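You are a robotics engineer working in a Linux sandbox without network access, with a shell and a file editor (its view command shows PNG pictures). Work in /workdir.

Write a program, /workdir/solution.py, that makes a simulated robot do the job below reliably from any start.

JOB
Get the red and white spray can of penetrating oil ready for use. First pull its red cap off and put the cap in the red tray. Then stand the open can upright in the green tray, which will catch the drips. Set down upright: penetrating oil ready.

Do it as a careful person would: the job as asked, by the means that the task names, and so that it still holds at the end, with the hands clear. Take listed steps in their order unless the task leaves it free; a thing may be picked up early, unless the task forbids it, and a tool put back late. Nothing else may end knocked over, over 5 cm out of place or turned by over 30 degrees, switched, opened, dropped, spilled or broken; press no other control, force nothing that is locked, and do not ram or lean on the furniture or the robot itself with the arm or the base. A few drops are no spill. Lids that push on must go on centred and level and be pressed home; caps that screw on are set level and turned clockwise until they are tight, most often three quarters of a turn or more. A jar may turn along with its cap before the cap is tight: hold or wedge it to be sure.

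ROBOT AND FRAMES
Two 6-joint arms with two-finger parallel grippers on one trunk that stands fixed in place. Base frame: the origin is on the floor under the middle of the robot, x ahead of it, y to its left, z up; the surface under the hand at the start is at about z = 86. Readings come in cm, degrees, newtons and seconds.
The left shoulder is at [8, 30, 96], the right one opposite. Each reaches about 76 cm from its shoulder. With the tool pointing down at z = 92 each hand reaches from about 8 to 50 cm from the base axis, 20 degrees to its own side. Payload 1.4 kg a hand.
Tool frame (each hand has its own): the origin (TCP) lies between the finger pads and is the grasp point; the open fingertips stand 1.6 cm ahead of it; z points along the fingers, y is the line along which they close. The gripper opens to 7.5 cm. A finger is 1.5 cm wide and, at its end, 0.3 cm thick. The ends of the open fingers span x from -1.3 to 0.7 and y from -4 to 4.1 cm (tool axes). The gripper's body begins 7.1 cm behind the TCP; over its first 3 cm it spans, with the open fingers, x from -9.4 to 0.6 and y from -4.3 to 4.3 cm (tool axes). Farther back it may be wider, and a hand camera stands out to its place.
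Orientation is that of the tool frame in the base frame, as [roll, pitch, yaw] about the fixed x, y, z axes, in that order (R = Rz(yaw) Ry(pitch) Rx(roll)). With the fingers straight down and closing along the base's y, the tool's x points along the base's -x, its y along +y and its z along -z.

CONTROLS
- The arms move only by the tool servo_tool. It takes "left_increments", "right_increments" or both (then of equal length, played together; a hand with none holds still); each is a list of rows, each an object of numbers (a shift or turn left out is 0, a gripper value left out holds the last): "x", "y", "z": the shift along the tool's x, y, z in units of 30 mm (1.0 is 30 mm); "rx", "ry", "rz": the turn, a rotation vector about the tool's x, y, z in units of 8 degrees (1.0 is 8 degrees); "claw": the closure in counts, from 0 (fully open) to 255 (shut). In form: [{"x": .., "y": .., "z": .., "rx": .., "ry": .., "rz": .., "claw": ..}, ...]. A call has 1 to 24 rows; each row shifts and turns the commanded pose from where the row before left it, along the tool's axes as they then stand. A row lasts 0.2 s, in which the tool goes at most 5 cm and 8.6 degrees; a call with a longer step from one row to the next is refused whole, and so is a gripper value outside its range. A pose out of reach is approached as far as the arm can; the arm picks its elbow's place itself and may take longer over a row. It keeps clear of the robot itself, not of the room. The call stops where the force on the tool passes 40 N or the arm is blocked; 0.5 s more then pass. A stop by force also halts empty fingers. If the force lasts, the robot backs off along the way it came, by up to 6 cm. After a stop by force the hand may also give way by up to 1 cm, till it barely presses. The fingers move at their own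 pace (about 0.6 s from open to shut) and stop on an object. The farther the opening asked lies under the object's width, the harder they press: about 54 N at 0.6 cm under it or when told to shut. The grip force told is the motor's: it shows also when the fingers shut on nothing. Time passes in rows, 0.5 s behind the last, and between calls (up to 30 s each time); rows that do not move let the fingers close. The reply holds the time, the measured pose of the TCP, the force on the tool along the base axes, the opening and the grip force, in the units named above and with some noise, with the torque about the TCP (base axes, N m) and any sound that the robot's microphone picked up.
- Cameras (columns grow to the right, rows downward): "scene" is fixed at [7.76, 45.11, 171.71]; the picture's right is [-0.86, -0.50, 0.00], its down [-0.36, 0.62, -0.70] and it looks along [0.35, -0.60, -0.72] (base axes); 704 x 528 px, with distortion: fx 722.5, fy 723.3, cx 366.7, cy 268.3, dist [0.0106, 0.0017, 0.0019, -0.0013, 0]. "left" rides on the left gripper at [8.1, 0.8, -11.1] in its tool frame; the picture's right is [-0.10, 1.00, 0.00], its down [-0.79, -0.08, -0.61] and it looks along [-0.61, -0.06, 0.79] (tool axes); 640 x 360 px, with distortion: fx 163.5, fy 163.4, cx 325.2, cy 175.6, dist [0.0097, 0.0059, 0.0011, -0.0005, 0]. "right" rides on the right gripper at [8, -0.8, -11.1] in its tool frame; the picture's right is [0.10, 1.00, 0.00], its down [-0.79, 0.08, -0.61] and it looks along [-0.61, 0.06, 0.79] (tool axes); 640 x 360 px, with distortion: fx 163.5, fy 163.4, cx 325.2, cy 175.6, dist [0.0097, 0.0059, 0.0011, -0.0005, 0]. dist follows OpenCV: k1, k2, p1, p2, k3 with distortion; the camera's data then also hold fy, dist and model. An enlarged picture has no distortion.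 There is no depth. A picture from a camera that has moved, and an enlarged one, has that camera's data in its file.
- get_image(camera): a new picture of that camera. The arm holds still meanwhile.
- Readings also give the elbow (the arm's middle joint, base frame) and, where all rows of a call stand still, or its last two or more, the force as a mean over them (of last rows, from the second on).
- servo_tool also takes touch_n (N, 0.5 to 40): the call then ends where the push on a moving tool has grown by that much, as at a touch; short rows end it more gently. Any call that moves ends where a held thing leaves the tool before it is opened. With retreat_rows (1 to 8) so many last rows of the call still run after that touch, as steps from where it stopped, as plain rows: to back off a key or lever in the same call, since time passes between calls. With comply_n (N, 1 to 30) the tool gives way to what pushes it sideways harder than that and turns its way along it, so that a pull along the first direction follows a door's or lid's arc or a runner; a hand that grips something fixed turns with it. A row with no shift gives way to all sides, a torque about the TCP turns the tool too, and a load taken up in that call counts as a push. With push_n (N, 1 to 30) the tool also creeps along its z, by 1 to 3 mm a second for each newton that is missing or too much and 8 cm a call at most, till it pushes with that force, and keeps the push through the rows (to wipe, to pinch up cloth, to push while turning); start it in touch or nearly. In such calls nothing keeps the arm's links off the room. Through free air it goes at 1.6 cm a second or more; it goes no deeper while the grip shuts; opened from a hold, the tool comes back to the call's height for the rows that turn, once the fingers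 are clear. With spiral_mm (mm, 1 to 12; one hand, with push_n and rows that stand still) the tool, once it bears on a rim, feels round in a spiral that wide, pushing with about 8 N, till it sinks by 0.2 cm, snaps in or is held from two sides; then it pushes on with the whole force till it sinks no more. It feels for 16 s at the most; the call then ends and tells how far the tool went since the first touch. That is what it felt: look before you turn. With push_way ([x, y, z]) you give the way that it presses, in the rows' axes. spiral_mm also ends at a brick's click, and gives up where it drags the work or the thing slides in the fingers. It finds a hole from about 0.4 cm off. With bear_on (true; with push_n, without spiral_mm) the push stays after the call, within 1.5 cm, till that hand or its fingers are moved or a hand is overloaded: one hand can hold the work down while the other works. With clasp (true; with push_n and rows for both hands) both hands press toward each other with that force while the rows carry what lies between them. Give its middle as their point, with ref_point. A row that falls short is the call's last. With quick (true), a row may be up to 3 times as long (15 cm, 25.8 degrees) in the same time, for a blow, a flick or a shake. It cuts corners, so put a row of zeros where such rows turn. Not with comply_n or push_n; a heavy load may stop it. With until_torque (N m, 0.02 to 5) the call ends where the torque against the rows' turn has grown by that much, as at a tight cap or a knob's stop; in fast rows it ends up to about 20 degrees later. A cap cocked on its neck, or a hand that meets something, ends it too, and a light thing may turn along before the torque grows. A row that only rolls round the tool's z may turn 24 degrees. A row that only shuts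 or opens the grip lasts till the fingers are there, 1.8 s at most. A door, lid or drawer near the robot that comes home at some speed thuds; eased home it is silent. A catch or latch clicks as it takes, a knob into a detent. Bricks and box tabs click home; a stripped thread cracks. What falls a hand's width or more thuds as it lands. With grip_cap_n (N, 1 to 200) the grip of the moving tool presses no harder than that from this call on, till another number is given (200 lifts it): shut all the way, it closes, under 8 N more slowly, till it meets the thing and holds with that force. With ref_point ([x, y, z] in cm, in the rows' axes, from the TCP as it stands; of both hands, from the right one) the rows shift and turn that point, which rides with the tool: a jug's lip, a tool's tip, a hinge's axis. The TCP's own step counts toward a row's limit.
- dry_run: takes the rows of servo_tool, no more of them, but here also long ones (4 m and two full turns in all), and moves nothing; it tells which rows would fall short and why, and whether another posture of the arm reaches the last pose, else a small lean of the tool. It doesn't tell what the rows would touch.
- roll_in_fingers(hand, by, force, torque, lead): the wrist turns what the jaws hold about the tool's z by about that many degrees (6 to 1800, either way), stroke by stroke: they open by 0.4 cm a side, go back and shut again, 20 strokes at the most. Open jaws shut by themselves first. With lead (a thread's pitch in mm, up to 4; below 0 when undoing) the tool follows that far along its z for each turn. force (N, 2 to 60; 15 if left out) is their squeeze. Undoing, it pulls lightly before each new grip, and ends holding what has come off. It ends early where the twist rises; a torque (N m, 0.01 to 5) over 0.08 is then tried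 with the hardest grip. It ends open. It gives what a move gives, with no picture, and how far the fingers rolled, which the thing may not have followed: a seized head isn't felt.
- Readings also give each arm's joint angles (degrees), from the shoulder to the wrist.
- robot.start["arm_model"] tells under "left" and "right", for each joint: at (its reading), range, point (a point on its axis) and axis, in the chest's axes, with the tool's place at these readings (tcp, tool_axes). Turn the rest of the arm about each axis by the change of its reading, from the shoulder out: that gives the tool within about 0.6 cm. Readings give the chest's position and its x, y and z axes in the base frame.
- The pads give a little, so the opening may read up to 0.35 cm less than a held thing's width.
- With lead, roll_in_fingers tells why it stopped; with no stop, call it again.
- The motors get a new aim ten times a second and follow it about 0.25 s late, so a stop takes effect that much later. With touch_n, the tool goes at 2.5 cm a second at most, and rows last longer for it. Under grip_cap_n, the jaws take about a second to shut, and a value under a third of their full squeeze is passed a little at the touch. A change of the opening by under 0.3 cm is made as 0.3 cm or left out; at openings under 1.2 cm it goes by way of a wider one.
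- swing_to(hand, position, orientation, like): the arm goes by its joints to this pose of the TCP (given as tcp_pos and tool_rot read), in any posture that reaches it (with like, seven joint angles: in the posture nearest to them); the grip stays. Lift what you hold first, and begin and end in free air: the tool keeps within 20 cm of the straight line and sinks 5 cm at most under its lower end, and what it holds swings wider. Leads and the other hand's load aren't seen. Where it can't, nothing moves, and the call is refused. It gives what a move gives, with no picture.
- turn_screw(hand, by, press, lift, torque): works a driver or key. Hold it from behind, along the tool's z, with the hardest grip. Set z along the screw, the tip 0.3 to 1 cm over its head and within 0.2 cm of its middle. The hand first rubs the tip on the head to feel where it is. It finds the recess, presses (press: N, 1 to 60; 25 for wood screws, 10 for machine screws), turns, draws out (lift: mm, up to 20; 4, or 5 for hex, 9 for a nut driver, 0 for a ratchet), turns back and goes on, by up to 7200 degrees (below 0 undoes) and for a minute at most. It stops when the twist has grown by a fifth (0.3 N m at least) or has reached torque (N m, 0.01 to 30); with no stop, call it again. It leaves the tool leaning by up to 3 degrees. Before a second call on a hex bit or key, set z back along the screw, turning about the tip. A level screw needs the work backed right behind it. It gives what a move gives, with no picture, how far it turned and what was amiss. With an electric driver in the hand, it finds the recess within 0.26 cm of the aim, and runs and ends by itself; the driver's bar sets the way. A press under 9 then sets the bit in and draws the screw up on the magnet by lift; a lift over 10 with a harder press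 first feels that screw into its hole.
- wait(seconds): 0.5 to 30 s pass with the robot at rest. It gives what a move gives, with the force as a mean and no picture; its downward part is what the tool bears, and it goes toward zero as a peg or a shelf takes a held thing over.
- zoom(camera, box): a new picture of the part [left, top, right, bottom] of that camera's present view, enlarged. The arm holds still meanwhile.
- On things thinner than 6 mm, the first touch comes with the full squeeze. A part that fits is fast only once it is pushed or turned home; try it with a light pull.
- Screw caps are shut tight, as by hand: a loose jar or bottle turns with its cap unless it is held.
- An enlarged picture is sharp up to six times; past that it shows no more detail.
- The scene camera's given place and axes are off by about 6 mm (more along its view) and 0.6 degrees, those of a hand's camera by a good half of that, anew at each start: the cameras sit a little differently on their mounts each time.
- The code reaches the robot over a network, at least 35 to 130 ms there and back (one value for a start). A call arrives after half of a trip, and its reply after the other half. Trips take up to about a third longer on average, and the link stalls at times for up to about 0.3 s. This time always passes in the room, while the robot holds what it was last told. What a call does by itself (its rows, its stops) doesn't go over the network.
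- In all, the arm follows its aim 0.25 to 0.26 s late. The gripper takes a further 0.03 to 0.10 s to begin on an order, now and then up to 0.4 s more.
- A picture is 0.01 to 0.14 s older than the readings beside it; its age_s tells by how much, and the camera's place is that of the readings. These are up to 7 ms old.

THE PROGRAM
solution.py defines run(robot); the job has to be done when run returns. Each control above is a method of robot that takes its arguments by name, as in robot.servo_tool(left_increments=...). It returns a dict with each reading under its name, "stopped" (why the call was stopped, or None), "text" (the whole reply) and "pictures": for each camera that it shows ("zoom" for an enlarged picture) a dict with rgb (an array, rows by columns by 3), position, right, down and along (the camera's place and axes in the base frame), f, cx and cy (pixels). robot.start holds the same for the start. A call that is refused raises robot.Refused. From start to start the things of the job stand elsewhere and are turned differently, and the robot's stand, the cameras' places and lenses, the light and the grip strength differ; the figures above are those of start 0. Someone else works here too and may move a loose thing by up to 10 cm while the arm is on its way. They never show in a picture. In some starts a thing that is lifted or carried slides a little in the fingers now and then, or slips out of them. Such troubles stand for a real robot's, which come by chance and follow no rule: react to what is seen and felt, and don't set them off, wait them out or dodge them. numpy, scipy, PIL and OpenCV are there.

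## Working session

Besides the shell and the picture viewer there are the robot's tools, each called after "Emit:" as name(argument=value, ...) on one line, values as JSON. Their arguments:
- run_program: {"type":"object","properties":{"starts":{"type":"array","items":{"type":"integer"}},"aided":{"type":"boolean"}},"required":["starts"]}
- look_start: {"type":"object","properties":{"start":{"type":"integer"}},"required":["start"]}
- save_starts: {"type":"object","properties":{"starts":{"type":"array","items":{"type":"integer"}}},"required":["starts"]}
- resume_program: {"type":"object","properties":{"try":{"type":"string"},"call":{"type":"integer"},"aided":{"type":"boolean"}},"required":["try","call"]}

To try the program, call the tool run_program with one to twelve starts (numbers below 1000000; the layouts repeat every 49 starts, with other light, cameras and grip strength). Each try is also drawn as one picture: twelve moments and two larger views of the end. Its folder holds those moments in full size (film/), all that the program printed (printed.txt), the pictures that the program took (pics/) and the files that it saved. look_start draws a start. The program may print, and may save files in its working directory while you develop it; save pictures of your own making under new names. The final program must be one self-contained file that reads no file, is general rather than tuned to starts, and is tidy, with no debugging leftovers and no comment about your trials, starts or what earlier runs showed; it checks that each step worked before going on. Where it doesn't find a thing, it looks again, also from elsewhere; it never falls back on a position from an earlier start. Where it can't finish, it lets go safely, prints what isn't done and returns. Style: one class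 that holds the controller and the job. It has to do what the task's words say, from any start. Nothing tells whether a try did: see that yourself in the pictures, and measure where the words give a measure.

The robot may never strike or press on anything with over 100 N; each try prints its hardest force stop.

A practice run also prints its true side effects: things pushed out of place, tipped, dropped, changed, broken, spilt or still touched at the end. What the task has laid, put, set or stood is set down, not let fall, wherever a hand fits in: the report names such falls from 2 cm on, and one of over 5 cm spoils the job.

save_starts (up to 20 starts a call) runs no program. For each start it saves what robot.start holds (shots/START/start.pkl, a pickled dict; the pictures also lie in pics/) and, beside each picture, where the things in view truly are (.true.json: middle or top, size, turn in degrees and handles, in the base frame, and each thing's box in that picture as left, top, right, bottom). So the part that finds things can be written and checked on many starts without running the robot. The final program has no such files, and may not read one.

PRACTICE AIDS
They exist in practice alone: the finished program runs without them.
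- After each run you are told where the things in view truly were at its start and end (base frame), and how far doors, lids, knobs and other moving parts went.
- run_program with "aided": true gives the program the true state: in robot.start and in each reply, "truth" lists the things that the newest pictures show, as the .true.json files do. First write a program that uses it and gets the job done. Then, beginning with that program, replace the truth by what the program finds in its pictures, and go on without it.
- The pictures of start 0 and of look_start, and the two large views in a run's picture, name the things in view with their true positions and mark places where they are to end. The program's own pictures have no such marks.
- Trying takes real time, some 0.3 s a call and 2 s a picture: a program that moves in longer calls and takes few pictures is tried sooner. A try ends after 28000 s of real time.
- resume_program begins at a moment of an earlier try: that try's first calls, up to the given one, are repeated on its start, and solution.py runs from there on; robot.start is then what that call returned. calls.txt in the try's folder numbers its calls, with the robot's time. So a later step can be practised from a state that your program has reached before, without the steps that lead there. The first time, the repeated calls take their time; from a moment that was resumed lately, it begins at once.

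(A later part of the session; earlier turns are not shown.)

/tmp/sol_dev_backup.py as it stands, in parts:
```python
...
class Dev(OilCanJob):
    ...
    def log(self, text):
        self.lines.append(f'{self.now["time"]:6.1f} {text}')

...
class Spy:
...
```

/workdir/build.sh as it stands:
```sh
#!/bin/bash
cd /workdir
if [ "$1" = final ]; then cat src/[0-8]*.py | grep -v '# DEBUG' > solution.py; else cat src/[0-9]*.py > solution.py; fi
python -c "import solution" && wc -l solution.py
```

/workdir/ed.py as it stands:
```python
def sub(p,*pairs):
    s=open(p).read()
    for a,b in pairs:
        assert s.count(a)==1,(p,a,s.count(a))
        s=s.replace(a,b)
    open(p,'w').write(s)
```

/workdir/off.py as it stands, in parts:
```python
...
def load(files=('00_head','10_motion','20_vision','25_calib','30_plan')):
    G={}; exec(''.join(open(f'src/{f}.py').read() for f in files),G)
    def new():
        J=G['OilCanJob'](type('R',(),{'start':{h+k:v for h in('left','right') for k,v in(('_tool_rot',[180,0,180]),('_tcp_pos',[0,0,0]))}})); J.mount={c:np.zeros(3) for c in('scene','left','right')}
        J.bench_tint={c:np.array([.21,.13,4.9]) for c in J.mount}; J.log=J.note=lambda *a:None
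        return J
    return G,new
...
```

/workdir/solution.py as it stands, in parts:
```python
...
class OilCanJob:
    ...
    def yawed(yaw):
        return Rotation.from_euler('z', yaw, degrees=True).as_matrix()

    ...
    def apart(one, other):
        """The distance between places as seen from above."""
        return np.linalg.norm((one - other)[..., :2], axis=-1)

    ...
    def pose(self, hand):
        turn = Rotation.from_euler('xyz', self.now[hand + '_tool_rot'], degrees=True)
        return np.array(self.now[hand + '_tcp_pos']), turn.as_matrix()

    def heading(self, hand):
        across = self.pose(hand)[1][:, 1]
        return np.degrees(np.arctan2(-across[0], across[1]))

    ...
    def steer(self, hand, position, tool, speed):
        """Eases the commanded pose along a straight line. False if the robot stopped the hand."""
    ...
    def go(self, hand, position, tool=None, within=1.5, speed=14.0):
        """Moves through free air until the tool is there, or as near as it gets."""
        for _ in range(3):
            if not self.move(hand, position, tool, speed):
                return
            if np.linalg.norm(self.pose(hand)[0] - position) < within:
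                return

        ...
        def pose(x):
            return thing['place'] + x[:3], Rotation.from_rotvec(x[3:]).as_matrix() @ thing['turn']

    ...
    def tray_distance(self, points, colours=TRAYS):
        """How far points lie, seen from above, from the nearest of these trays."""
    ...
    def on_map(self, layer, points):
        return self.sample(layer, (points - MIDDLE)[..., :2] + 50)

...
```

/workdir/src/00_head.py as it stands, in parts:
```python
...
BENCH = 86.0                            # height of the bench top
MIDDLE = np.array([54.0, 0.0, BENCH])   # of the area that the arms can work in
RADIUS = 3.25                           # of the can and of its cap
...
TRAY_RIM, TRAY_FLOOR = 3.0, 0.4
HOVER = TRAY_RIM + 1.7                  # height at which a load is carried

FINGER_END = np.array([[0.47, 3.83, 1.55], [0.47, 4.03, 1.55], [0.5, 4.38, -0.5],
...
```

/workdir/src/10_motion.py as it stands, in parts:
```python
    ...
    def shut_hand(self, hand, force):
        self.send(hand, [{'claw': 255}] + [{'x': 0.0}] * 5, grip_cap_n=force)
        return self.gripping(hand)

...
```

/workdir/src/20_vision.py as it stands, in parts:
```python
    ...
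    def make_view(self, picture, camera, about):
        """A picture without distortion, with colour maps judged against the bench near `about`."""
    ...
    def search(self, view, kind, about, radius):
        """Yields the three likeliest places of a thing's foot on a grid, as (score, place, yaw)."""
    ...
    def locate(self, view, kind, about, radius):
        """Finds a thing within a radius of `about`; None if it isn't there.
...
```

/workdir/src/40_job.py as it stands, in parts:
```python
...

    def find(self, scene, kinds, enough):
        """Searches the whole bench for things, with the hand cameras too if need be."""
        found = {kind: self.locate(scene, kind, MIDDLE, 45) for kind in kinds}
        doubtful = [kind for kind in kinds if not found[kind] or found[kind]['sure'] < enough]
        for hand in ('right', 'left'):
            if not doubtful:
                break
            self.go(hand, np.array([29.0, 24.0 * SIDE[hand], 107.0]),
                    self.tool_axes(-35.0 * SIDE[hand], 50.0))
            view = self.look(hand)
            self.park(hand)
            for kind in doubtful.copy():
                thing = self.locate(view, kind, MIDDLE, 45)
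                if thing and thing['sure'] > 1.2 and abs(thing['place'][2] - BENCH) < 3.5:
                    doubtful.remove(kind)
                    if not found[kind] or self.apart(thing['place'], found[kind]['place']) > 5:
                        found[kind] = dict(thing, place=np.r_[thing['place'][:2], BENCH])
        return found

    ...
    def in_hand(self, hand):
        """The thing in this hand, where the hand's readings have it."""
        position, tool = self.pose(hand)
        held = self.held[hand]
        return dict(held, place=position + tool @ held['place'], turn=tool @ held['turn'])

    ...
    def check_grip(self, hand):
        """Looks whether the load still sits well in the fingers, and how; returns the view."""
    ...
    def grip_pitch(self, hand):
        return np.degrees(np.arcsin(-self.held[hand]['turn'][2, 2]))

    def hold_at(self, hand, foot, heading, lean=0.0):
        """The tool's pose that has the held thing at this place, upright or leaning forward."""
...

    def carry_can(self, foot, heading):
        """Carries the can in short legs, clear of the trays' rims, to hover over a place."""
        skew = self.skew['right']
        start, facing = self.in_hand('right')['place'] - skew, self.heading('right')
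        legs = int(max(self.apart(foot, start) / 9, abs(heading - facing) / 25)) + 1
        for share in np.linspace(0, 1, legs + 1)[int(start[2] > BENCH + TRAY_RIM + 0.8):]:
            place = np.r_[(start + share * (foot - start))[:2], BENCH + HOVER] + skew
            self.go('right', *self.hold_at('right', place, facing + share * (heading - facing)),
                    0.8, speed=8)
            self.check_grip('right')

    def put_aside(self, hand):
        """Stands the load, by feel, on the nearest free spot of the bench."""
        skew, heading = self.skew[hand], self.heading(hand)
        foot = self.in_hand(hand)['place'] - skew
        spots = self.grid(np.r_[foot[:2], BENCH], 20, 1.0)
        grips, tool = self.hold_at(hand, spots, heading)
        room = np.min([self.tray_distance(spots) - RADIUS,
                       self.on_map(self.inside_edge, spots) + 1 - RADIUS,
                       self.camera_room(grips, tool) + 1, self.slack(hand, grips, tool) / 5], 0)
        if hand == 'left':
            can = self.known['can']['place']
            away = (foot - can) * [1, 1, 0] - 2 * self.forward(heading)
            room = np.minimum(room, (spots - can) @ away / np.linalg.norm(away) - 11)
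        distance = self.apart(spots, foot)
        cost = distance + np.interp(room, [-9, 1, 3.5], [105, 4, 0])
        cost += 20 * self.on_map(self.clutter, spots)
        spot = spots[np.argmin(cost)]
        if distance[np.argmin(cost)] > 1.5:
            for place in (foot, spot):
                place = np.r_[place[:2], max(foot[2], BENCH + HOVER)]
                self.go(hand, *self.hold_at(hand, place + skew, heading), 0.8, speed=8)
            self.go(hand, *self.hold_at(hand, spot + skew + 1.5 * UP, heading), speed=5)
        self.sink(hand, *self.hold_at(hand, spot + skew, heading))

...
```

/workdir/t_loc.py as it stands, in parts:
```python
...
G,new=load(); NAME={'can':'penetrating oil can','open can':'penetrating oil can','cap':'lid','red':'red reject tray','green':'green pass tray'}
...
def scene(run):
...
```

```bash
cd /workdir && python - <<'E'
from PIL import Image
import glob
d='runs/031_start11525/'
print(sorted(glob.glob(d+'film/*')))
ims=[Image.open(d+'pics/'+n).crop((200,0,460,220)).resize((390,330)) for n in('100_right.png','102_right.png')]
f=sorted(glob.glob(d+'film/*'))[5]
m=Image.open(f);print(m.size);ims.append(m.crop((230,170,490,440)).resize((318,330)))
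W=Image.new('RGB',(1100,330));x=0
for m in ims:W.paste(m,(x,0));x+=m.size[0]
W.save('v/s11525.png')
E
for f in $(grep -l "has slid in the right\|right hand has lost" runs/0{17,18,19,20,21,22,27}*/log.txt); do n=$(grep -n "SETBACK.*right hand" $f | head -1 | cut -d: -f1); echo "== $f"; sed -n "$((n-5)),$((n-1))p" $f | grep -v "grip right: red 1\|grip right: red 0.9" | sed 's/F\[/F[/; s/up \[[^]]*\]//; s/score None//' | cut -c1-150 | tail -3; done 2>/dev/null | head -70
```

```text
['runs/031_start11525/film/00_0s.png', 'runs/031_start11525/film/01_21s.png', 'runs/031_start11525/film/02_44s.png', 'runs/031_start11525/film/03_75s.png', 'runs/031_start11525/film/04_93s.png', 'runs/031_start11525/film/05_111s.png', 'runs/031_start11525/film/06_134s.png', 'runs/031_start11525/film/07_161s.png', 'runs/031_start11525/film/08_187s.png', 'runs/031_start11525/film/09_226s.png', 'runs/031_start11525/film/10_263s.png', 'runs/031_start11525/film/11_293s.png']
(640, 400)
== runs/017_start14/log.txt
  35.3 c27 r [55.04 -6.85 99.45] h5 p9 r0 e[-0.09 -0.03 -0.61] L[0.34 0.32 4.54] F[ 1.  2. -6.] gap 6.51 g57  
  35.3   #11 right open can [55.47 -6.87 91.04]  seen 0.05  err [0.27 0.43 3.74] tilt 1
  35.3 grip right: none
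== runs/017_start2/log.txt
  38.4 c31 r [ 59.58   1.93 103.04] h22 p3 r5 e[-0.    0.54  2.86] L[-0.09 -1.08 -3.55] F[-4. -2.  5.] gap 6.38 g58  
  38.4   #12 right open can [60.52  3.1  95.15]  seen 0.11  err [1.42 0.9  8.95] tilt 4
  38.4 grip right: none
== runs/017_start3/log.txt
  34.1 c27 r [ 50.63   3.18 100.76] h60 p16 r-1 e[0.27 0.24 1.57] L[-0.32 -0.24  0.84] F[ 3.  2. -1.] gap 6.43 g62  
  34.1   #11 right open can [50.87  3.49 91.23]  seen 0.06  err [1.47 0.89 5.23] tilt 1
  34.1 grip right: none
== runs/017_start5/log.txt
 101.0 c86 r [46.88  5.41 98.62] h97 p11 r0 e[ 0.35  0.16 -0.14] L[-0.16  0.1   3.17] F[ 3.  0. -5.] gap 6.49 g48  
 101.0   #28 right open can [46.9   5.87 90.54]  seen 0.19  err [0.5  0.57 0.64] tilt 1
 101.0 grip right: red 0.54 moved [ 0.1  -0.09  0.09]
== runs/017_start9/log.txt
  34.6 c27 r [53.15  4.44 99.83] h80 p9 r4 e[0.11 0.1  0.65] L[ 0.23 -0.19  2.11] F[-4. -2. -1.] gap 6.46 g57  
  34.6   #11 right open can [52.75  5.05 91.55]  seen 0.03  err [-0.25  0.55  5.55] tilt 1
  34.6 grip right: none
== runs/018_start14/log.txt
  35.4 c27 r [ 55.69  -6.54 102.07] h5 p4 r2 e[0.44 0.22 1.95] L[-0.47 -0.18  0.19] F[ 6.  4. -0.] gap 6.36 g57  
  35.4   #11 right open can [56.83 -6.23 93.67]  seen 0.02  err [2.13 0.67 7.67]
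  35.4 grip right: none
== runs/019_start16/log.txt
  31.7 c26 r [ 51.27 -10.75 100.13] h30 p7 r-1 e[ 0.21  0.12 -0.73] L[0.54 0.15 4.89] F[-4. -2. -5.] gap 6.55 g54  
  31.7   #11 right open can [ 52.23 -10.55  91.69]  seen 0.55  err [-0.17  0.35  1.99] tilt 2
  33.8 c28 r [ 48.17  -8.12 105.05] h50 p-1 r-2 e[0.49 0.63 4.19] L[ 0.05 -0.48  0.7 ] F[-0. -0. -0.] gap 0.0 g43  ['stopped in row 5 (right hand): th
== runs/019_start17/log.txt
  34.5 c27 r [ 42.37   2.9  101.36] h80 p6 r-5 e[0.38 0.27 1.44] L[-0.44 -0.25  0.15] F[ 3.  2. -0.] gap 6.44 g58  
  34.5   #11 right open can [43.29  3.57 93.15]  seen 0.05  err [0.69 1.57 7.15] tilt 1
  34.5 grip right: none
== runs/019_start20/log.txt
  34.6 c27 r [ 56.39  -5.25 102.27] h55 p3 r-5 e[0.3  0.08 1.24] L[-0.2   0.01  1.6 ] F[ 0. -1. -1.] gap 6.44 g53  
  34.6   #11 right open can [57.75 -4.66 94.08]  seen 0.02  err [0.35 1.14 8.08]
  34.6 grip right: none
== runs/019_start21/log.txt
  38.8 c30 r [ 55.73   1.21 101.52] h84 p7 r-3 e[0.12 0.16 2.29] L[-0.7  -0.12 -2.53] F[ 6. -0.  6.] gap 6.42 g57  
  38.8   #12 right open can [56.54  2.38 93.28]  seen 0.06  err [0.64 2.18 7.18] tilt 2
  38.8 grip right: none
== runs/019_start23/log.txt
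  40.0 c32 r [ 46.45  -0.63 102.69] h34 p3 r5 e[0.3  0.56 3.03] L[-1.23 -1.04 -5.25] F[-1. -1.  6.] gap 6.43 g60  
  40.0   #13 right open can [47.31  0.78 94.28]  seen 0.12  err [-0.19  0.78  8.18] tilt 1
  40.0 grip right: none
== runs/021_start18/log.txt
  36.0 c27 r [ 57.72  -4.81 101.12] h25 p7 r2 e[0.36 0.3  1.64] L[-0.27 -0.23  0.86] F[4. 2. 1.] gap 6.29 g57  
  36.0   #11 right open can [58.28 -4.32 92.8 ]  seen 0.02  err [2.08 0.88 6.7 ] tilt 1
  36.0 grip right: none
== runs/022_start32/log.txt
  87.7 put right 0.34 at 60.0
  89.5 c70 r [42.79  1.51 97.1 ] h81 p11 r3 e[-0.38 -0.48 -3.31] L[0.36 0.42 3.  ] F[ 1. -0. -7.] gap 6.54 g50  
  90.9 c71 r [ 43.7    2.53 102.94] h82 p5 r-5 e[0.53 0.54 2.53] L[-0.16 -0.11  0.47] F[ 2.  0. -0.] gap 1.33 g27  ['stopped in row 4 (right hand): th
== runs/022_start34/log.txt
  37.7 c29 r [ 47.42   2.38 101.72] h75 p6 r-2 e[0.35 0.19 1.33] L[-0.47 -0.19  1.14] F[ 3.  0. -0.] gap 6.4 g60  
  37.7   #12 right open can [47.92  3.02 93.2 ]  seen 0.03  err 
  37.7 grip right: none
== runs/022_start36/log.txt
  35.7 c27 r [ 48.7   -2.53 101.03] h75 p8 r-2 e[0.53 0.21 1.78] L[-0.72 -0.24 -0.31] F[4. 1. 2.] gap 6.37 g58  
  35.7   #11 right open can [48.93 -2.14 92.73]  seen 0.03  err 
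  35.7 grip right: none
== runs/027_start101/log.txt
  35.8 c27 r [51.12  3.47 99.84] h60 p8 r-1 e[0.71 0.47 2.05] L[-0.52 -0.59 -0.04] F[ 2.  1. -0.] gap 6.36 g58  
  35.8   #11 right open can [51.37  3.93 91.77]  seen 0.05  err 
  35.8 grip right: none
== runs/027_start107/log.txt
 113.7 c91 r [52.1  -6.56 99.5 ] h79 p9 r5 e[-0.07  0.13 -0.11] L[ 0.11 -0.38  2.74] F[ 4.  0. -4.] gap 6.5 g54  
 113.7   #29 right open can [51.6  -5.62 90.89]  seen 0.20  err 
 113.7 grip right: red 0.64 moved [0.03 0.04 0.03]
== runs/027_start109/log.txt
  35.8 c27 r [52.39 -2.32 96.11] h35 p16 r-4 e[-0.25 -0.15 -1.32] L[0.52 0.28 4.15] F[ 3.  1. -2.] gap 6.45 g53  
```

View /workdir/v/s11525.png

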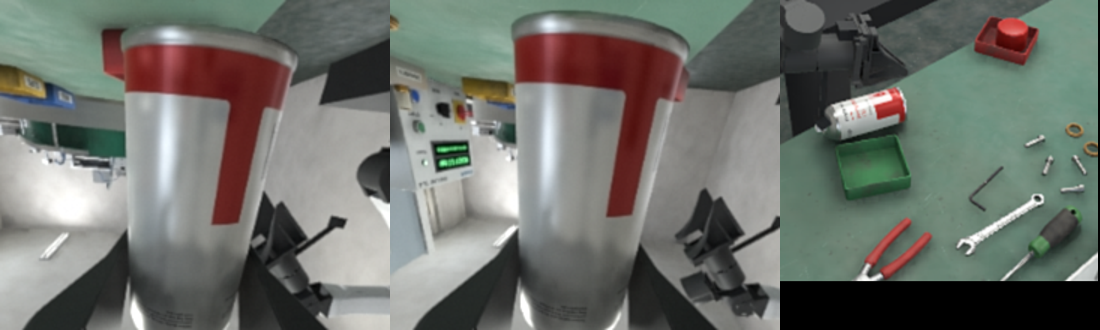

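```bash
cd /workdir && python - <<'E'
import json,numpy as np
for n in('100','102'):
    j=json.load(open(f'runs/031_start11525/pics/{n}_right.json'));print(j['position'],j['right'],np.degrees(np.arctan2(j['right'][1],j['right'][0])))
E
cat > replay_tail.py <<'E'


def run(robot):
    job = Dev(Spy(robot))
    job.aim['right'] = job.pose('right')
    def state(tag):
        r = job.robot.get_image(camera='scene')
        can = [t for t in r['truth'] if t['name'] == 'penetrating oil can']
        print(tag, r['time'], r['right_tcp_pos'], r['right_finger_gap'], [(c['centre'], c.get('tilt')) for c in can])
    p, R = job.pose('right')
    print(robot.start['time'], p, job.heading('right'))
    for leg in range(LEGS):
        p, R = job.aim['right']
        ok = job.steer('right', p + np.array(WAY), job.yawed(TURN) @ R, SPEED)
        print([l[:110] for l in job.now['text'].split('\n') if l.startswith(('heard', 'stopped'))])
        state(leg)
        if not ok or job.now['right_finger_gap'] < 6:
            break
    robot.wait(seconds=1.5)
    state('end')
E
cat > mkreplay.sh <<'E'
#!/bin/bash
cd /workdir; cat src/[0-9]*.py replay_tail.py > solution.py; echo "$1" >> solution.py; python -c "import solution"
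E
chmod +x mkreplay.sh
```

```text
[46.31, -11.36, 93.98] [-0.995, -0.0981, -0.0184] -174.36923691933933
[46.54, -19.18, 94.22] [-0.9914, 0.1288, -0.0237] 172.59774817192783
```

```bash
cd /workdir && ./mkreplay.sh "LEGS, WAY, TURN, SPEED = 2, (3.4, -7.9, 0), -13, 8"
```

```text
(no output)
```

Emit:
resume_program(try="runs/031_start11525", call=87, aided=true)

```text
start 11525: the program crashed; ended at 112 s after 2 calls; force stops 0; side effects: lube tipped; picture: runs/032_start11525/film.png
truly, at the start (base frame, cm): penetrating oil can middle [45.2, 0.3, 94.1], turned 146.0 degrees; reject tray top [45.2, 20.1, 86.4], turned -154.0 degrees; good tray top [55.7, -23.3, 86.4], turned -114.0 degrees; red reject tray middle [45.2, 20.1, 87.5], turned -154.0 degrees; green pass tray middle [55.7, -23.3, 87.5], turned -114.0 degrees; pliers middle [70.3, -33.2, 86.8], turned -80.0 degrees; lid middle [45.2, 0.3, 101.3], turned 146.0 degrees; spring clip middle [71.5, 44.6, 86.6], turned -85.0 degrees; hex key middle [71.0, -10.0, 86.2], turned -82.0 degrees; insulating tape middle [72.0, -46.0, 86.9], turned -90.0 degrees; spring clip middle [73.2, 44.8, 86.6], turned 88.0 degrees; scorched ring middle [71.0, 11.0, 86.3], turned -90.0 degrees; spring clip middle [71.4, 49.5, 86.6], turned 91.0 degrees; spring clip middle [75.0, 45.0, 86.6], turned -92.0 degrees; spring clip middle [73.2, 49.5, 86.6], turned -89.0 degrees; yellow clip tray middle [75.0, 47.0, 87.5], turned -90.0 degrees
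truly, at the end (base frame, cm): penetrating oil can middle [40.3, -19.7, 89.3], turned -4.0 degrees; reject tray top [45.5, 19.8, 86.4], turned -155.0 degrees; good tray top [55.7, -23.3, 86.4], turned -114.0 degrees; green pass tray middle [55.7, -23.3, 87.5], turned -114.0 degrees; hex key middle [71.0, -10.0, 86.2], turned -82.0 degrees; lid middle [45.9, 20.8, 88.7], turned -180.0 degrees; red reject tray middle [45.5, 19.8, 87.5], turned -155.0 degrees; socket screw middle [68.5, 2.9, 86.5], turned -102.0 degrees; spanner middle [77.0, -14.0, 86.4], turned -94.0 degrees; pliers middle [70.3, -33.2, 86.8], turned -80.0 degrees; socket screw middle [73.7, 0.4, 86.5], turned -66.0 degrees; socket screw middle [79.7, -0.3, 86.5], turned -123.0 degrees; socket screw middle [77.2, 4.8, 86.5], turned -21.0 degrees; scorched ring middle [71.0, 11.0, 86.3], turned -90.0 degrees; flat screwdriver middle [84.0, -15.0, 87.5], turned -87.0 degrees; scorched ring middle [76.0, 9.8, 86.3], turned -90.0 degrees
109.8 [ 48.02  -7.06 100.5 ] 81.77526432124408
['stopped in row 6 (right hand): the held thing left the tool; the commanded pose is now the measured one']
Traceback (most recent call last):
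  File "solution.py", line 1168, in run
    state(leg)
    ~~~~~^^^^^
  File "solution.py", line 1161, in state
    print(tag, r['time'], r['right_tcp_pos'], r['right_finger_gap'], [(c['centre'], c.get('tilt')) for c in can])
               ~^^^^^^^^
KeyError: 'time'
```

```bash
cd /workdir && sed -i "s/print(tag, r\['time'\], r\['right_tcp_pos'\], r\['right_finger_gap'\]/print(tag, job.now['time'], job.now['right_tcp_pos'], job.now['right_finger_gap']/" replay_tail.py && ./mkreplay.sh "LEGS, WAY, TURN, SPEED = 1, (3.4, -7.9, 0), -13, 3.5"
```

```text
(no output)
```

Emit:
resume_program(try="runs/031_start11525", call=87, aided=true)

```text
start 11525: the program ran to its end; ended at 115 s after 4 calls; force stops 0; side effects: lube tipped; lube on the floor; picture: runs/033_start11525/film.png
truly, at the start (base frame, cm): penetrating oil can middle [45.2, 0.3, 94.1], turned 146.0 degrees; reject tray top [45.2, 20.1, 86.4], turned -154.0 degrees; good tray top [55.7, -23.3, 86.4], turned -114.0 degrees; red reject tray middle [45.2, 20.1, 87.5], turned -154.0 degrees; green pass tray middle [55.7, -23.3, 87.5], turned -114.0 degrees; pliers middle [70.3, -33.2, 86.8], turned -80.0 degrees; lid middle [45.2, 0.3, 101.3], turned 146.0 degrees; spring clip middle [71.5, 44.6, 86.6], turned -85.0 degrees; hex key middle [71.0, -10.0, 86.2], turned -82.0 degrees; insulating tape middle [72.0, -46.0, 86.9], turned -90.0 degrees; spring clip middle [73.2, 44.8, 86.6], turned 88.0 degrees; scorched ring middle [71.0, 11.0, 86.3], turned -90.0 degrees; spring clip middle [71.4, 49.5, 86.6], turned 91.0 degrees; spring clip middle [75.0, 45.0, 86.6], turned -92.0 degrees; spring clip middle [73.2, 49.5, 86.6], turned -89.0 degrees; yellow clip tray middle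 [75.0, 47.0, 87.5], turned -90.0 degrees
truly, at the end (base frame, cm): penetrating oil can middle [58.7, -11.0, 3.3], turned 7.0 degrees; reject tray top [45.5, 19.8, 86.4], turned -155.0 degrees; good tray top [55.7, -23.3, 86.4], turned -114.0 degrees; green pass tray middle [55.7, -23.3, 87.5], turned -114.0 degrees; hex key middle [71.0, -10.0, 86.2], turned -82.0 degrees; lid middle [45.9, 20.8, 88.7], turned -180.0 degrees; red reject tray middle [45.5, 19.8, 87.5], turned -155.0 degrees; socket screw middle [68.5, 2.9, 86.5], turned -102.0 degrees; socket screw middle [73.7, 0.4, 86.5], turned -66.0 degrees; spanner middle [77.0, -14.0, 86.4], turned -94.0 degrees; pliers middle [70.3, -33.2, 86.8], turned -80.0 degrees; scorched ring middle [71.0, 11.0, 86.3], turned -90.0 degrees; socket screw middle [77.2, 4.8, 86.5], turned -21.0 degrees; socket screw middle [79.7, -0.3, 86.5], turned -123.0 degrees; flat screwdriver middle [84.0, -15.0, 87.5], turned -87.0 degrees; scorched ring middle [76.0, 9.8, 86.3], turned -90.0 degrees
109.8 [ 48.01  -7.06 100.48] 81.77526432124408
['stopped in row 9 (right hand): the held thing left the tool; the commanded pose is now the measured one']
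0 112.3 [50.58, -12.49, 102.34] 0.0 [([47.1, -17.5, 92.5], 64)]
end 112.3 [50.58, -12.49, 102.34] 0.0 [([57.3, -11.2, 3.3], 90)]
```

```bash
cd /workdir && ls runs/033_start11525/film runs/032_start11525/film | tr '\n' ' ' && python - <<'E'
from PIL import Image
import glob
fs=sorted(glob.glob('runs/033_start11525/film/*'))[-8:]
W=Image.new('RGB',(1200,600))
for i,f in enumerate(fs):W.paste(Image.open(f).crop((220,130,420,330)).resize((300,300)),(300*(i%4),300*(i//4)))
W.save('v/r33.png')
E
```

```text
runs/032_start11525/film: 00_0s.png 01_14s.png 02_26s.png 03_32s.png 04_43s.png 05_55s.png 06_67s.png 07_78s.png 08_89s.png 09_94s.png 10_106s.png 11_112s.png  runs/033_start11525/film: 00_110s.png 01_110s.png 02_112s.png 03_112s.png 04_112s.png 05_112s.png 06_115s.png 07_115s.png 08_115s.png 09_115s.png 10_115s.png 11_115s.png 
```

View /workdir/v/r33.png

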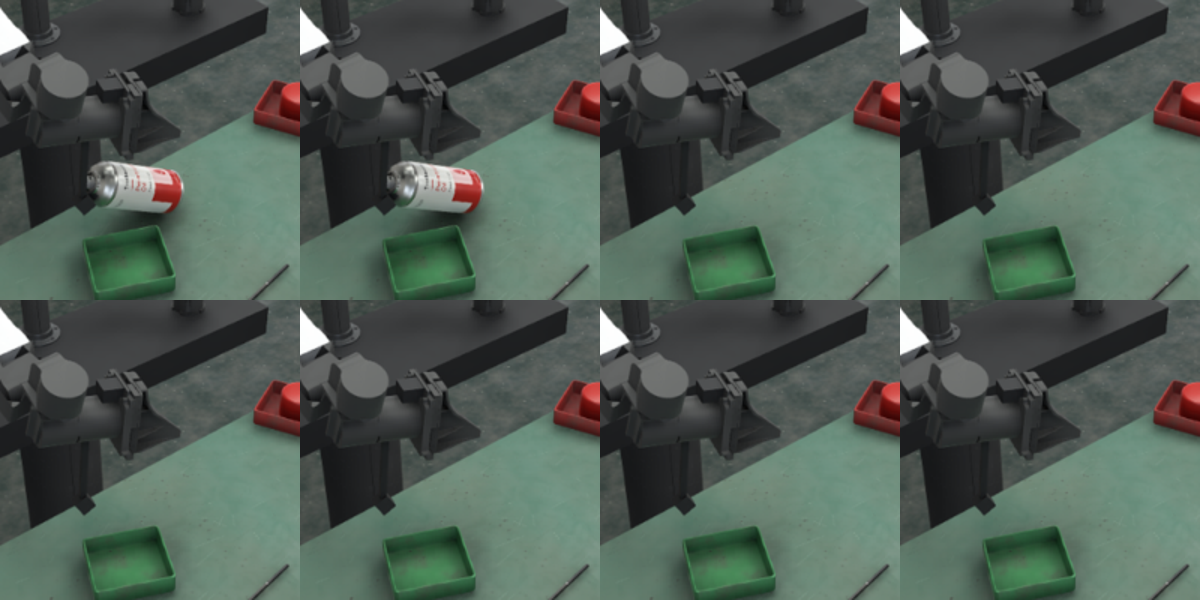

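```bash
cd /workdir && python - <<'E'
from ed import sub
sub('replay_tail.py',("    for leg in range(LEGS):\n","""    if FORCE:
        job.shut_hand('right', FORCE)
        print('grip', job.now['right_grasp_force'])
    for way in WAYS:
        leg = way
"""),("p + np.array(WAY), job.yawed(TURN) @ R, SPEED)","p + np.array(way[:3]), job.yawed(way[3]) @ R, SPEED)"))
E
./mkreplay.sh "FORCE, WAYS, SPEED = 22, [(3.4, -7.9, 0, -13)], 8"
```

```text
(no output)
```

Emit:
resume_program(try="runs/031_start11525", call=87, aided=true)

```text
start 11525: the program ran to its end; ended at 117 s after 5 calls; force stops 0; side effects: lube tipped; lube is still touched; lube was dropped, not set down; picture: runs/034_start11525/film.png
truly, at the start (base frame, cm): penetrating oil can middle [45.2, 0.3, 94.1], turned 146.0 degrees; reject tray top [45.2, 20.1, 86.4], turned -154.0 degrees; good tray top [55.7, -23.3, 86.4], turned -114.0 degrees; red reject tray middle [45.2, 20.1, 87.5], turned -154.0 degrees; green pass tray middle [55.7, -23.3, 87.5], turned -114.0 degrees; pliers middle [70.3, -33.2, 86.8], turned -80.0 degrees; lid middle [45.2, 0.3, 101.3], turned 146.0 degrees; spring clip middle [71.5, 44.6, 86.6], turned -85.0 degrees; hex key middle [71.0, -10.0, 86.2], turned -82.0 degrees; insulating tape middle [72.0, -46.0, 86.9], turned -90.0 degrees; spring clip middle [73.2, 44.8, 86.6], turned 88.0 degrees; scorched ring middle [71.0, 11.0, 86.3], turned -90.0 degrees; spring clip middle [71.4, 49.5, 86.6], turned 91.0 degrees; spring clip middle [75.0, 45.0, 86.6], turned -92.0 degrees; spring clip middle [73.2, 49.5, 86.6], turned -89.0 degrees; yellow clip tray middle [75.0, 47.0, 87.5], turned -90.0 degrees
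truly, at the end (base frame, cm): penetrating oil can middle [7.2, -19.2, 7.8], turned 139.0 degrees; reject tray top [45.5, 19.8, 86.4], turned -155.0 degrees; good tray top [55.7, -23.3, 86.4], turned -114.0 degrees; green pass tray middle [55.7, -23.3, 87.5], turned -114.0 degrees; hex key middle [71.0, -10.0, 86.2], turned -82.0 degrees; lid middle [45.9, 20.8, 88.7], turned -180.0 degrees; red reject tray middle [45.5, 19.8, 87.5], turned -155.0 degrees; socket screw middle [68.5, 2.9, 86.5], turned -102.0 degrees; spanner middle [77.0, -14.0, 86.4], turned -94.0 degrees; pliers middle [70.3, -33.2, 86.8], turned -80.0 degrees; socket screw middle [73.7, 0.4, 86.5], turned -66.0 degrees; socket screw middle [79.7, -0.3, 86.5], turned -123.0 degrees; socket screw middle [77.2, 4.8, 86.5], turned -21.0 degrees; scorched ring middle [71.0, 11.0, 86.3], turned -90.0 degrees; flat screwdriver middle [84.0, -15.0, 87.5], turned -87.0 degrees; scorched ring middle [76.0, 9.8, 86.3], turned -90.0 degrees
109.8 [ 48.01  -7.06 100.48] 81.77526432124408
grip 23.3
['heard: thud', 'stopped in row 6 (right hand): the held thing left the tool; the commanded pose is now the measured one']
(3.4, -7.9, 0, -13) 114.1 [51.52, -14.38, 102.48] 3.7 [([7.4, -19.3, 7.5], 90)]
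end 114.1 [51.52, -14.38, 102.48] 3.7 [([7.2, -19.2, 7.8], 90)]
```

```bash
cd /workdir && ./mkreplay.sh "FORCE, WAYS, SPEED = 0, [(0, 0, -4.2, 0), (1.7, -4, 0, -6)], 8"
```

```text
(no output)
```

Emit:
resume_program(try="runs/031_start11525", call=87, aided=true)

```text
start 11525: the program ran to its end; ended at 115 s after 6 calls; force stops 0; side effects: lube is still touched; picture: runs/035_start11525/film.png
truly, at the start (base frame, cm): penetrating oil can middle [45.2, 0.3, 94.1], turned 146.0 degrees; reject tray top [45.2, 20.1, 86.4], turned -154.0 degrees; good tray top [55.7, -23.3, 86.4], turned -114.0 degrees; red reject tray middle [45.2, 20.1, 87.5], turned -154.0 degrees; green pass tray middle [55.7, -23.3, 87.5], turned -114.0 degrees; pliers middle [70.3, -33.2, 86.8], turned -80.0 degrees; lid middle [45.2, 0.3, 101.3], turned 146.0 degrees; spring clip middle [71.5, 44.6, 86.6], turned -85.0 degrees; hex key middle [71.0, -10.0, 86.2], turned -82.0 degrees; insulating tape middle [72.0, -46.0, 86.9], turned -90.0 degrees; spring clip middle [73.2, 44.8, 86.6], turned 88.0 degrees; scorched ring middle [71.0, 11.0, 86.3], turned -90.0 degrees; spring clip middle [71.4, 49.5, 86.6], turned 91.0 degrees; spring clip middle [75.0, 45.0, 86.6], turned -92.0 degrees; spring clip middle [73.2, 49.5, 86.6], turned -89.0 degrees; yellow clip tray middle [75.0, 47.0, 87.5], turned -90.0 degrees
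truly, at the end (base frame, cm): penetrating oil can middle [50.4, -10.3, 94.1], turned 142.0 degrees; reject tray top [45.5, 19.8, 86.4], turned -155.0 degrees; good tray top [55.7, -23.3, 86.4], turned -114.0 degrees; green pass tray middle [55.7, -23.3, 87.5], turned -114.0 degrees; hex key middle [71.0, -10.0, 86.2], turned -82.0 degrees; socket screw middle [68.5, 2.9, 86.5], turned -102.0 degrees; lid middle [45.9, 20.8, 88.7], turned -180.0 degrees; red reject tray middle [45.5, 19.8, 87.5], turned -155.0 degrees; socket screw middle [73.7, 0.4, 86.5], turned -66.0 degrees; spanner middle [77.0, -14.0, 86.4], turned -94.0 degrees; pliers middle [70.3, -33.2, 86.8], turned -80.0 degrees; scorched ring middle [71.0, 11.0, 86.3], turned -90.0 degrees; socket screw middle [77.2, 4.8, 86.5], turned -21.0 degrees; socket screw middle [79.7, -0.3, 86.5], turned -123.0 degrees; scorched ring middle [76.0, 9.8, 86.3], turned -90.0 degrees; flat screwdriver middle [84.0, -15.0, 87.5], turned -87.0 degrees
109.8 [ 48.01  -7.06 100.48] 81.77526432124408
[]
(0, 0, -4.2, 0) 111.2 [47.96, -6.94, 97.64] 6.5 [([48.6, -6.0, 96.2], 2)]
[]
(1.7, -4, 0, -6) 112.9 [49.83, -10.76, 97.6] 6.53 [([50.4, -10.3, 94.1], 1)]
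end 112.9 [49.83, -10.76, 97.6] 6.53 [([50.4, -10.3, 94.1], 1)]
```

```bash
cd /workdir && ./build.sh >/dev/null && cat t_loc.py | head -30; grep -A12 "SETBACK" runs/019_start16/log.txt | grep -E "SETBACK|scene can|survey" | head -4 | cut -c1-150
python - <<'E'
import re,glob,numpy as np
v=[]
for f in glob.glob('/workdir/runs/0[123]*/log.txt'):
    if int(f.split('/')[3][:3])<17: continue
    L=open(f).read().split('\n')
    for i,l in enumerate(L):
        if ' survey ' in l:
            for k in range(i-1,max(i-12,0),-1):
                m=re.search(r'scene (open can|can) .* seen ([\d.]+) score ([\d.]+)',L[k])
                if m: v.append((float(m[2])+float(m[3]),float(m[2]),float(m[3]),m[1],f.split('/')[3]));break
v.sort();print(len(v));[print(x) for x in v[:10]]
E
```

```text
# t_loc.py scene|hand RUNGLOB... : locate on logged pictures against truth
from off import *
import sys,glob,time
from multiprocessing import Pool
G,new=load(); NAME={'can':'penetrating oil can','open can':'penetrating oil can','cap':'lid','red':'red reject tray','green':'green pass tray'}
def T(e,k):
    t=[t for t in e['truth'] or [] if t['name']==NAME[k]]
    return (np.array(t[0]['centre'])-[0,0,t[0]['size'][2]/2],t[0]) if t else (None,None)
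def scene(run):
    L=pickle.load(open(run+'/log.pkl','rb')); out=[]; off=None; capped=True; prev=None
    for i,e in enumerate(L):
        if e['cam']!='scene': continue
        R=e['read']; parked=R['left_tcp_pos'][0]<28 and R['right_tcp_pos'][0]<28
        can=T(e,'can')[0]; lid=T(e,'cap')[0]
        if can is None: continue
        capped=lid is not None and np.linalg.norm(lid-can-[0,0,13])<.6
        key=(parked,tuple(can.round(0)),capped,tuple(np.round(R['left_tcp_pos'],-1)),tuple(np.round(R['right_tcp_pos'],-1)))
        if key==prev: continue
        prev=key
        J=new(); v=J.make_view(e['pic'],'scene',G['MIDDLE'])
        for k in ('can' if capped else 'open can','red','green'):
            p,t=T(e,k)
            if p is None or (not parked and k=='red'): continue
            if parked: f=J.locate(v,k,G['MIDDLE'],45)
            else: f=J.locate(v,k,np.r_[p[:2]+[1,-1],max(p[2],86) if p[2]>87 else 86],6 if 'can' in k else 14)
            if f is None: out.append((run[5:],i,k,parked,None,0,0)); continue
            d=(f['place']-p)[:2]
            if off is None: off=d
            out.append((run[5:],i,k,parked,np.linalg.norm(d-off),f['score'],f['seen']))
    return out
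  33.8 SETBACK the right hand has lost its load
  46.9   #12 scene can [49.06 -4.65 86.  ] up [ 0. -0.] seen 0.85 score 0.92 err [ 0.26  0.05 -0.  ]
  46.9 survey capped True stowed False stood False [ 4.15 24.11 -0.  ]
215
(0.5599999999999999, 0.08, 0.48, 'open can', '019_start13')
(0.5599999999999999, 0.08, 0.48, 'open can', '019_start13')
(0.5599999999999999, 0.08, 0.48, 'open can', '019_start13')
(0.5599999999999999, 0.08, 0.48, 'open can', '019_start13')
(0.5599999999999999, 0.08, 0.48, 'open can', '019_start13')
(0.57, 0.08, 0.49, 'open can', '019_start13')
(0.58, 0.08, 0.5, 'open can', '019_start13')
(0.58, 0.08, 0.5, 'open can', '019_start13')
(0.58, 0.08, 0.5, 'open can', '019_start13')
(0.71, 0.23, 0.48, 'open can', '019_start13')
```

```bash
cd /workdir && cat > t_phantom.py <<'E'
from t_loc import *
import json
from PIL import Image
def pic(f):
    j=json.load(open(f[:-4]+'.json')); j['rgb']=np.array(Image.open(f).convert('RGB')); j['position']=np.array(j['position']); return j
def f(p):
    J=new(); v=J.make_view(pic(p),'scene',G['MIDDLE']); c=J.locate(v,'open can',G['MIDDLE'],45)
    return (p[5:],None if c is None else (c['place'].round().tolist(),round(c['score'],2),round(c['seen'],2)))
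if __name__=='__main__':
    fs=['runs/031_start11525/pics/%s_scene.png'%n for n in('111','139','230')]
    fs+=[sorted(glob.glob(d+'/pics/*scene.png'))[-1] for d in sorted(glob.glob('runs/02[89]_*')+glob.glob('runs/031_*')) if '11525' not in d]
    r=Pool(2).map(f,fs)
    for x in r[:3]:print(x)
    print(sorted((round(x[1][1]+x[1][2],2),float(x[1][1]),float(x[1][2])) for x in r[3:])[:6])
E
python t_phantom.py
python - <<'E'
import re,glob,numpy as np
v=[]
for f in glob.glob('/workdir/runs/0[23]*/log.txt'):
    L=open(f).read().split('\n')
    for i,l in enumerate(L):
        if ' survey ' in l:
            for k in range(i-1,max(i-12,0),-1):
                m=re.search(r'scene (open can|can) .* seen ([\d.]+) score ([\d.]+)',L[k])
                if m: v.append((round(float(m[2])+float(m[3]),2),float(m[2]),float(m[3]),m[1],f.split('/')[3]));break
v=sorted(set(v));print(len(v),v[:7])
E
```

```text
('031_start11525/pics/111_scene.png', ([87.0, 7.0, 86.0], np.float64(0.56), np.float64(0.35)))
('031_start11525/pics/139_scene.png', ([87.0, 7.0, 86.0], np.float64(0.56), np.float64(0.35)))
('031_start11525/pics/230_scene.png', ([87.0, 7.0, 86.0], np.float64(0.56), np.float64(0.35)))
[(np.float64(0.73), 0.6, 0.13), (np.float64(0.75), 0.58, 0.17), (np.float64(1.0), 0.67, 0.33), (np.float64(1.07), 0.73, 0.34), (np.float64(1.24), 0.8, 0.44), (np.float64(1.33), 0.76, 0.57)]
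117 [(0.76, 0.29, 0.47, 'open can', '021_start18'), (0.92, 0.27, 0.65, 'open can', '025_start4'), (0.95, 0.26, 0.69, 'open can', '022_start1071'), (0.97, 0.22, 0.75, 'open can', '021_start30'), (0.99, 0.26, 0.73, 'open can', '021_start4'), (1.06, 0.39, 0.67, 'open can', '022_start36'), (1.07, 0.31, 0.76, 'open can', '021_start31')]
```

```bash
cd /workdir && rm -rf src_v3 && cp -r src src_v3 && python - <<'E'
from ed import sub
s=open('src/40_job.py').read()
a=s.index("    def carry_can(");b=s.index("    def put_aside(")
s=s[:a]+'''    def carry_can(self, foot, heading):
        """Carries the can in short legs, clear of the trays' rims, to hover over a place.

        The open can is short above the grip, so over bare bench it is kept low: if it slips, it
        comes to stand between the fingers. It leans there, which raises the hand's camera.
        """
        skew = self.skew['right']
        start, facing = self.in_hand('right')['place'] - skew, self.heading('right')
        way = np.linspace(start, foot, 31)
        bare = (self.tray_distance(way) > RADIUS + 2) & (self.on_map(self.clutter, way) < 0.03)
        low = 0.0 if self.capped else np.cumprod(bare)[1:].mean()       # as a share of the way
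        legs = max(self.apart(foot, start) / 9, abs(heading - facing) / 25)
        stops = [(share, HOVER, 0.0) for share in np.linspace(low, 1, int(legs * (1 - low)) + 2)]
        if low > 0.1:
            lean = max(15 - self.grip_pitch('right'), 0)
            stops[:0] = [(share, SKIM, lean) for share in np.linspace(0, low, int(legs * low) + 2)]
        self.log(f'carry {self.apart(foot, start):.1f} low {low:.2f} clutter {self.on_map(self.clutter, way).max():.2f}')  # DEBUG
        for share, height, lean in stops[int(start[2] > BENCH + TRAY_RIM + 0.8):]:
            place = np.r_[(start + share * (foot - start))[:2], BENCH + height] + skew
            pose = self.hold_at('right', place, facing + share * (heading - facing), lean)
            self.go('right', *pose, 0.8, speed=8)
            self.check_grip('right')

'''+s[b:]
s=s.replace("        if low > 0.1:\n","        if low:\n")
open('src/40_job.py','w').write(s)
sub('src/00_head.py',("HOVER = TRAY_RIM + 1.7                  # height at which a load is carried\n",
"HOVER, SKIM = TRAY_RIM + 1.7, 2.3       # heights of a carried load, over a tray and over bare bench\n"))
sub('src/40_job.py',
("""    def find(self, scene, kinds, enough):
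""","""    def scan(self, scene, kind):
        \"\"\"Searches the whole scene; a faint likeness counts only near where the thing just was.\"\"\"
        thing, before = self.locate(scene, kind, MIDDLE, 45), self.known.get(kind.split()[-1])
        if before and (thing is None or thing['sure'] < 1.2):
            return self.locate(scene, kind, np.r_[before['place'][:2], BENCH], 14)
        return thing

    def find(self, scene, kinds, enough):
"""),
("{kind: self.locate(scene, kind, MIDDLE, 45) for kind in kinds}","{kind: self.scan(scene, kind) for kind in kinds}"))
E
./build.sh && cp solution.py dev_solution.py
```

```text
1171 solution.py
```

Emit:
run_program(starts=[11525,41,32], aided=true)

```text
start 11525: the program ran to its end; ended at 143 s after 116 calls; force stops 0; side effects: none; picture: runs/036_start11525/film.png
truly, at the start (base frame, cm): penetrating oil can middle [45.2, 0.3, 94.1], turned 146.0 degrees; reject tray top [45.2, 20.1, 86.4], turned -154.0 degrees; good tray top [55.7, -23.3, 86.4], turned -114.0 degrees; red reject tray middle [45.2, 20.1, 87.5], turned -154.0 degrees; green pass tray middle [55.7, -23.3, 87.5], turned -114.0 degrees; pliers middle [70.3, -33.2, 86.8], turned -80.0 degrees; lid middle [45.2, 0.3, 101.3], turned 146.0 degrees; spring clip middle [71.5, 44.6, 86.6], turned -85.0 degrees; hex key middle [71.0, -10.0, 86.2], turned -82.0 degrees; insulating tape middle [72.0, -46.0, 86.9], turned -90.0 degrees; spring clip middle [73.2, 44.8, 86.6], turned 88.0 degrees; scorched ring middle [71.0, 11.0, 86.3], turned -90.0 degrees; spring clip middle [71.4, 49.5, 86.6], turned 91.0 degrees; spring clip middle [75.0, 45.0, 86.6], turned -92.0 degrees; spring clip middle [73.2, 49.5, 86.6], turned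 -89.0 degrees; yellow clip tray middle [75.0, 47.0, 87.5], turned -90.0 degrees
truly, at the end (base frame, cm): penetrating oil can middle [55.8, -23.6, 94.5], turned 115.0 degrees; reject tray top [45.7, 19.5, 86.4], turned -154.0 degrees; good tray top [55.6, -23.7, 86.4], turned -115.0 degrees; lid middle [45.8, 19.6, 88.7], turned -177.0 degrees; red reject tray middle [45.7, 19.5, 87.5], turned -154.0 degrees; green pass tray middle [55.6, -23.7, 87.5], turned -115.0 degrees
truly, parts that move: throttle knob turns from -90 (shut) to 90 (open) degrees: 90 at the start, 90 to 90 on the way, 90 at the end; gauge plunger slides from 0 (shut) to 40 (open) mm: -0 at the start, -0 to -0 on the way, -0 at the end
Penetrating oil ready.

start 41: the program ran to its end; ended at 135 s after 117 calls; force stops 0; side effects: none; picture: runs/036_start41/film.png
truly, at the start (base frame, cm): penetrating oil can middle [46.2, 2.7, 94.1], turned -34.0 degrees; reject tray top [50.9, 30.8, 86.4], turned 68.0 degrees; good tray top [42.5, -24.9, 86.4], turned 87.0 degrees; green pass tray middle [42.5, -24.9, 87.5], turned 87.0 degrees; red reject tray middle [50.9, 30.8, 87.5], turned 68.0 degrees; pliers middle [65.3, -33.2, 86.8], turned -80.0 degrees; lid middle [46.2, 2.7, 101.3], turned -34.0 degrees; hex key middle [66.0, -10.0, 86.2], turned -82.0 degrees; scorched ring middle [66.0, 11.0, 86.3], turned -90.0 degrees; yellow clip tray middle [70.0, 47.0, 87.5], turned -90.0 degrees; steel setting disc middle [75.0, -35.0, 86.5], turned -90.0 degrees; spanner middle [72.0, -14.0, 86.4], turned -94.0 degrees; socket screw middle [63.5, 2.9, 86.5], turned -102.0 degrees; scorched ring middle [71.0, 9.8, 86.3], turned -90.0 degrees; socket screw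 middle [72.2, 4.8, 86.5], turned -21.0 degrees; socket screw middle [68.7, 0.4, 86.5], turned -66.0 degrees
truly, at the end (base frame, cm): penetrating oil can middle [43.8, -24.7, 94.5], turned -83.0 degrees; reject tray top [51.4, 30.5, 86.4], turned 68.0 degrees; good tray top [42.9, -24.7, 86.4], turned 87.0 degrees; green pass tray middle [42.9, -24.7, 87.5], turned 87.0 degrees; lid middle [51.3, 30.0, 88.7], turned 7.0 degrees; red reject tray middle [51.4, 30.5, 87.5], turned 68.0 degrees; pliers middle [65.3, -33.2, 86.8], turned -80.0 degrees
Penetrating oil ready.

start 32: the program ran to its end; ended at 126 s after 105 calls; force stops 0; side effects: none; picture: runs/036_start32/film.png
truly, at the start (base frame, cm): penetrating oil can middle [43.8, 1.5, 94.1], turned 39.0 degrees; reject tray top [56.4, 35.3, 86.4], turned 152.0 degrees; good tray top [52.8, -12.2, 86.4], turned -98.0 degrees; red reject tray middle [56.4, 35.3, 87.5], turned 152.0 degrees; green pass tray middle [52.8, -12.2, 87.5], turned -98.0 degrees; pliers middle [65.3, -28.2, 86.8], turned -80.0 degrees; insulating tape middle [67.0, -41.0, 86.9], turned -90.0 degrees; scorched ring middle [66.0, 16.0, 86.3], turned -90.0 degrees; lid middle [43.8, 1.5, 101.3], turned 39.0 degrees; socket screw middle [63.5, 7.9, 86.5], turned -102.0 degrees; spring clip middle [66.5, 49.6, 86.6], turned -85.0 degrees; scorched ring middle [71.0, 14.8, 86.3], turned -90.0 degrees; hex key middle [66.0, -5.0, 86.2], turned -82.0 degrees; steel setting disc middle [75.0, -30.0, 86.5], turned -90.0 degrees; yellow clip tray middle [70.0, 52.0, 87.5], turned -90.0 degrees; socket screw middle [68.7, 5.4, 86.5], turned -66.0 degrees
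truly, at the end (base frame, cm): penetrating oil can middle [54.1, -10.8, 94.5], turned 16.0 degrees; reject tray top [56.6, 35.2, 86.4], turned 152.0 degrees; good tray top [54.0, -10.8, 86.4], turned -98.0 degrees; lid middle [56.7, 34.9, 88.7], turned 77.0 degrees; red reject tray middle [56.6, 35.2, 87.5], turned 152.0 degrees; green pass tray middle [54.0, -10.8, 87.5], turned -98.0 degrees; pliers middle [65.3, -28.2, 86.8], turned -80.0 degrees; insulating tape middle [67.0, -41.0, 86.9], turned -90.0 degrees
truly, parts that move: parts scale tare button slides from 0 (shut) to 2 (open) mm: -0 at the start, -0 to -0 on the way, -0 at the end; gauge plunger slides from 0 (shut) to 40 (open) mm: -0 at the start, -0 to -0 on the way, -0 at the end
Penetrating oil ready.
```

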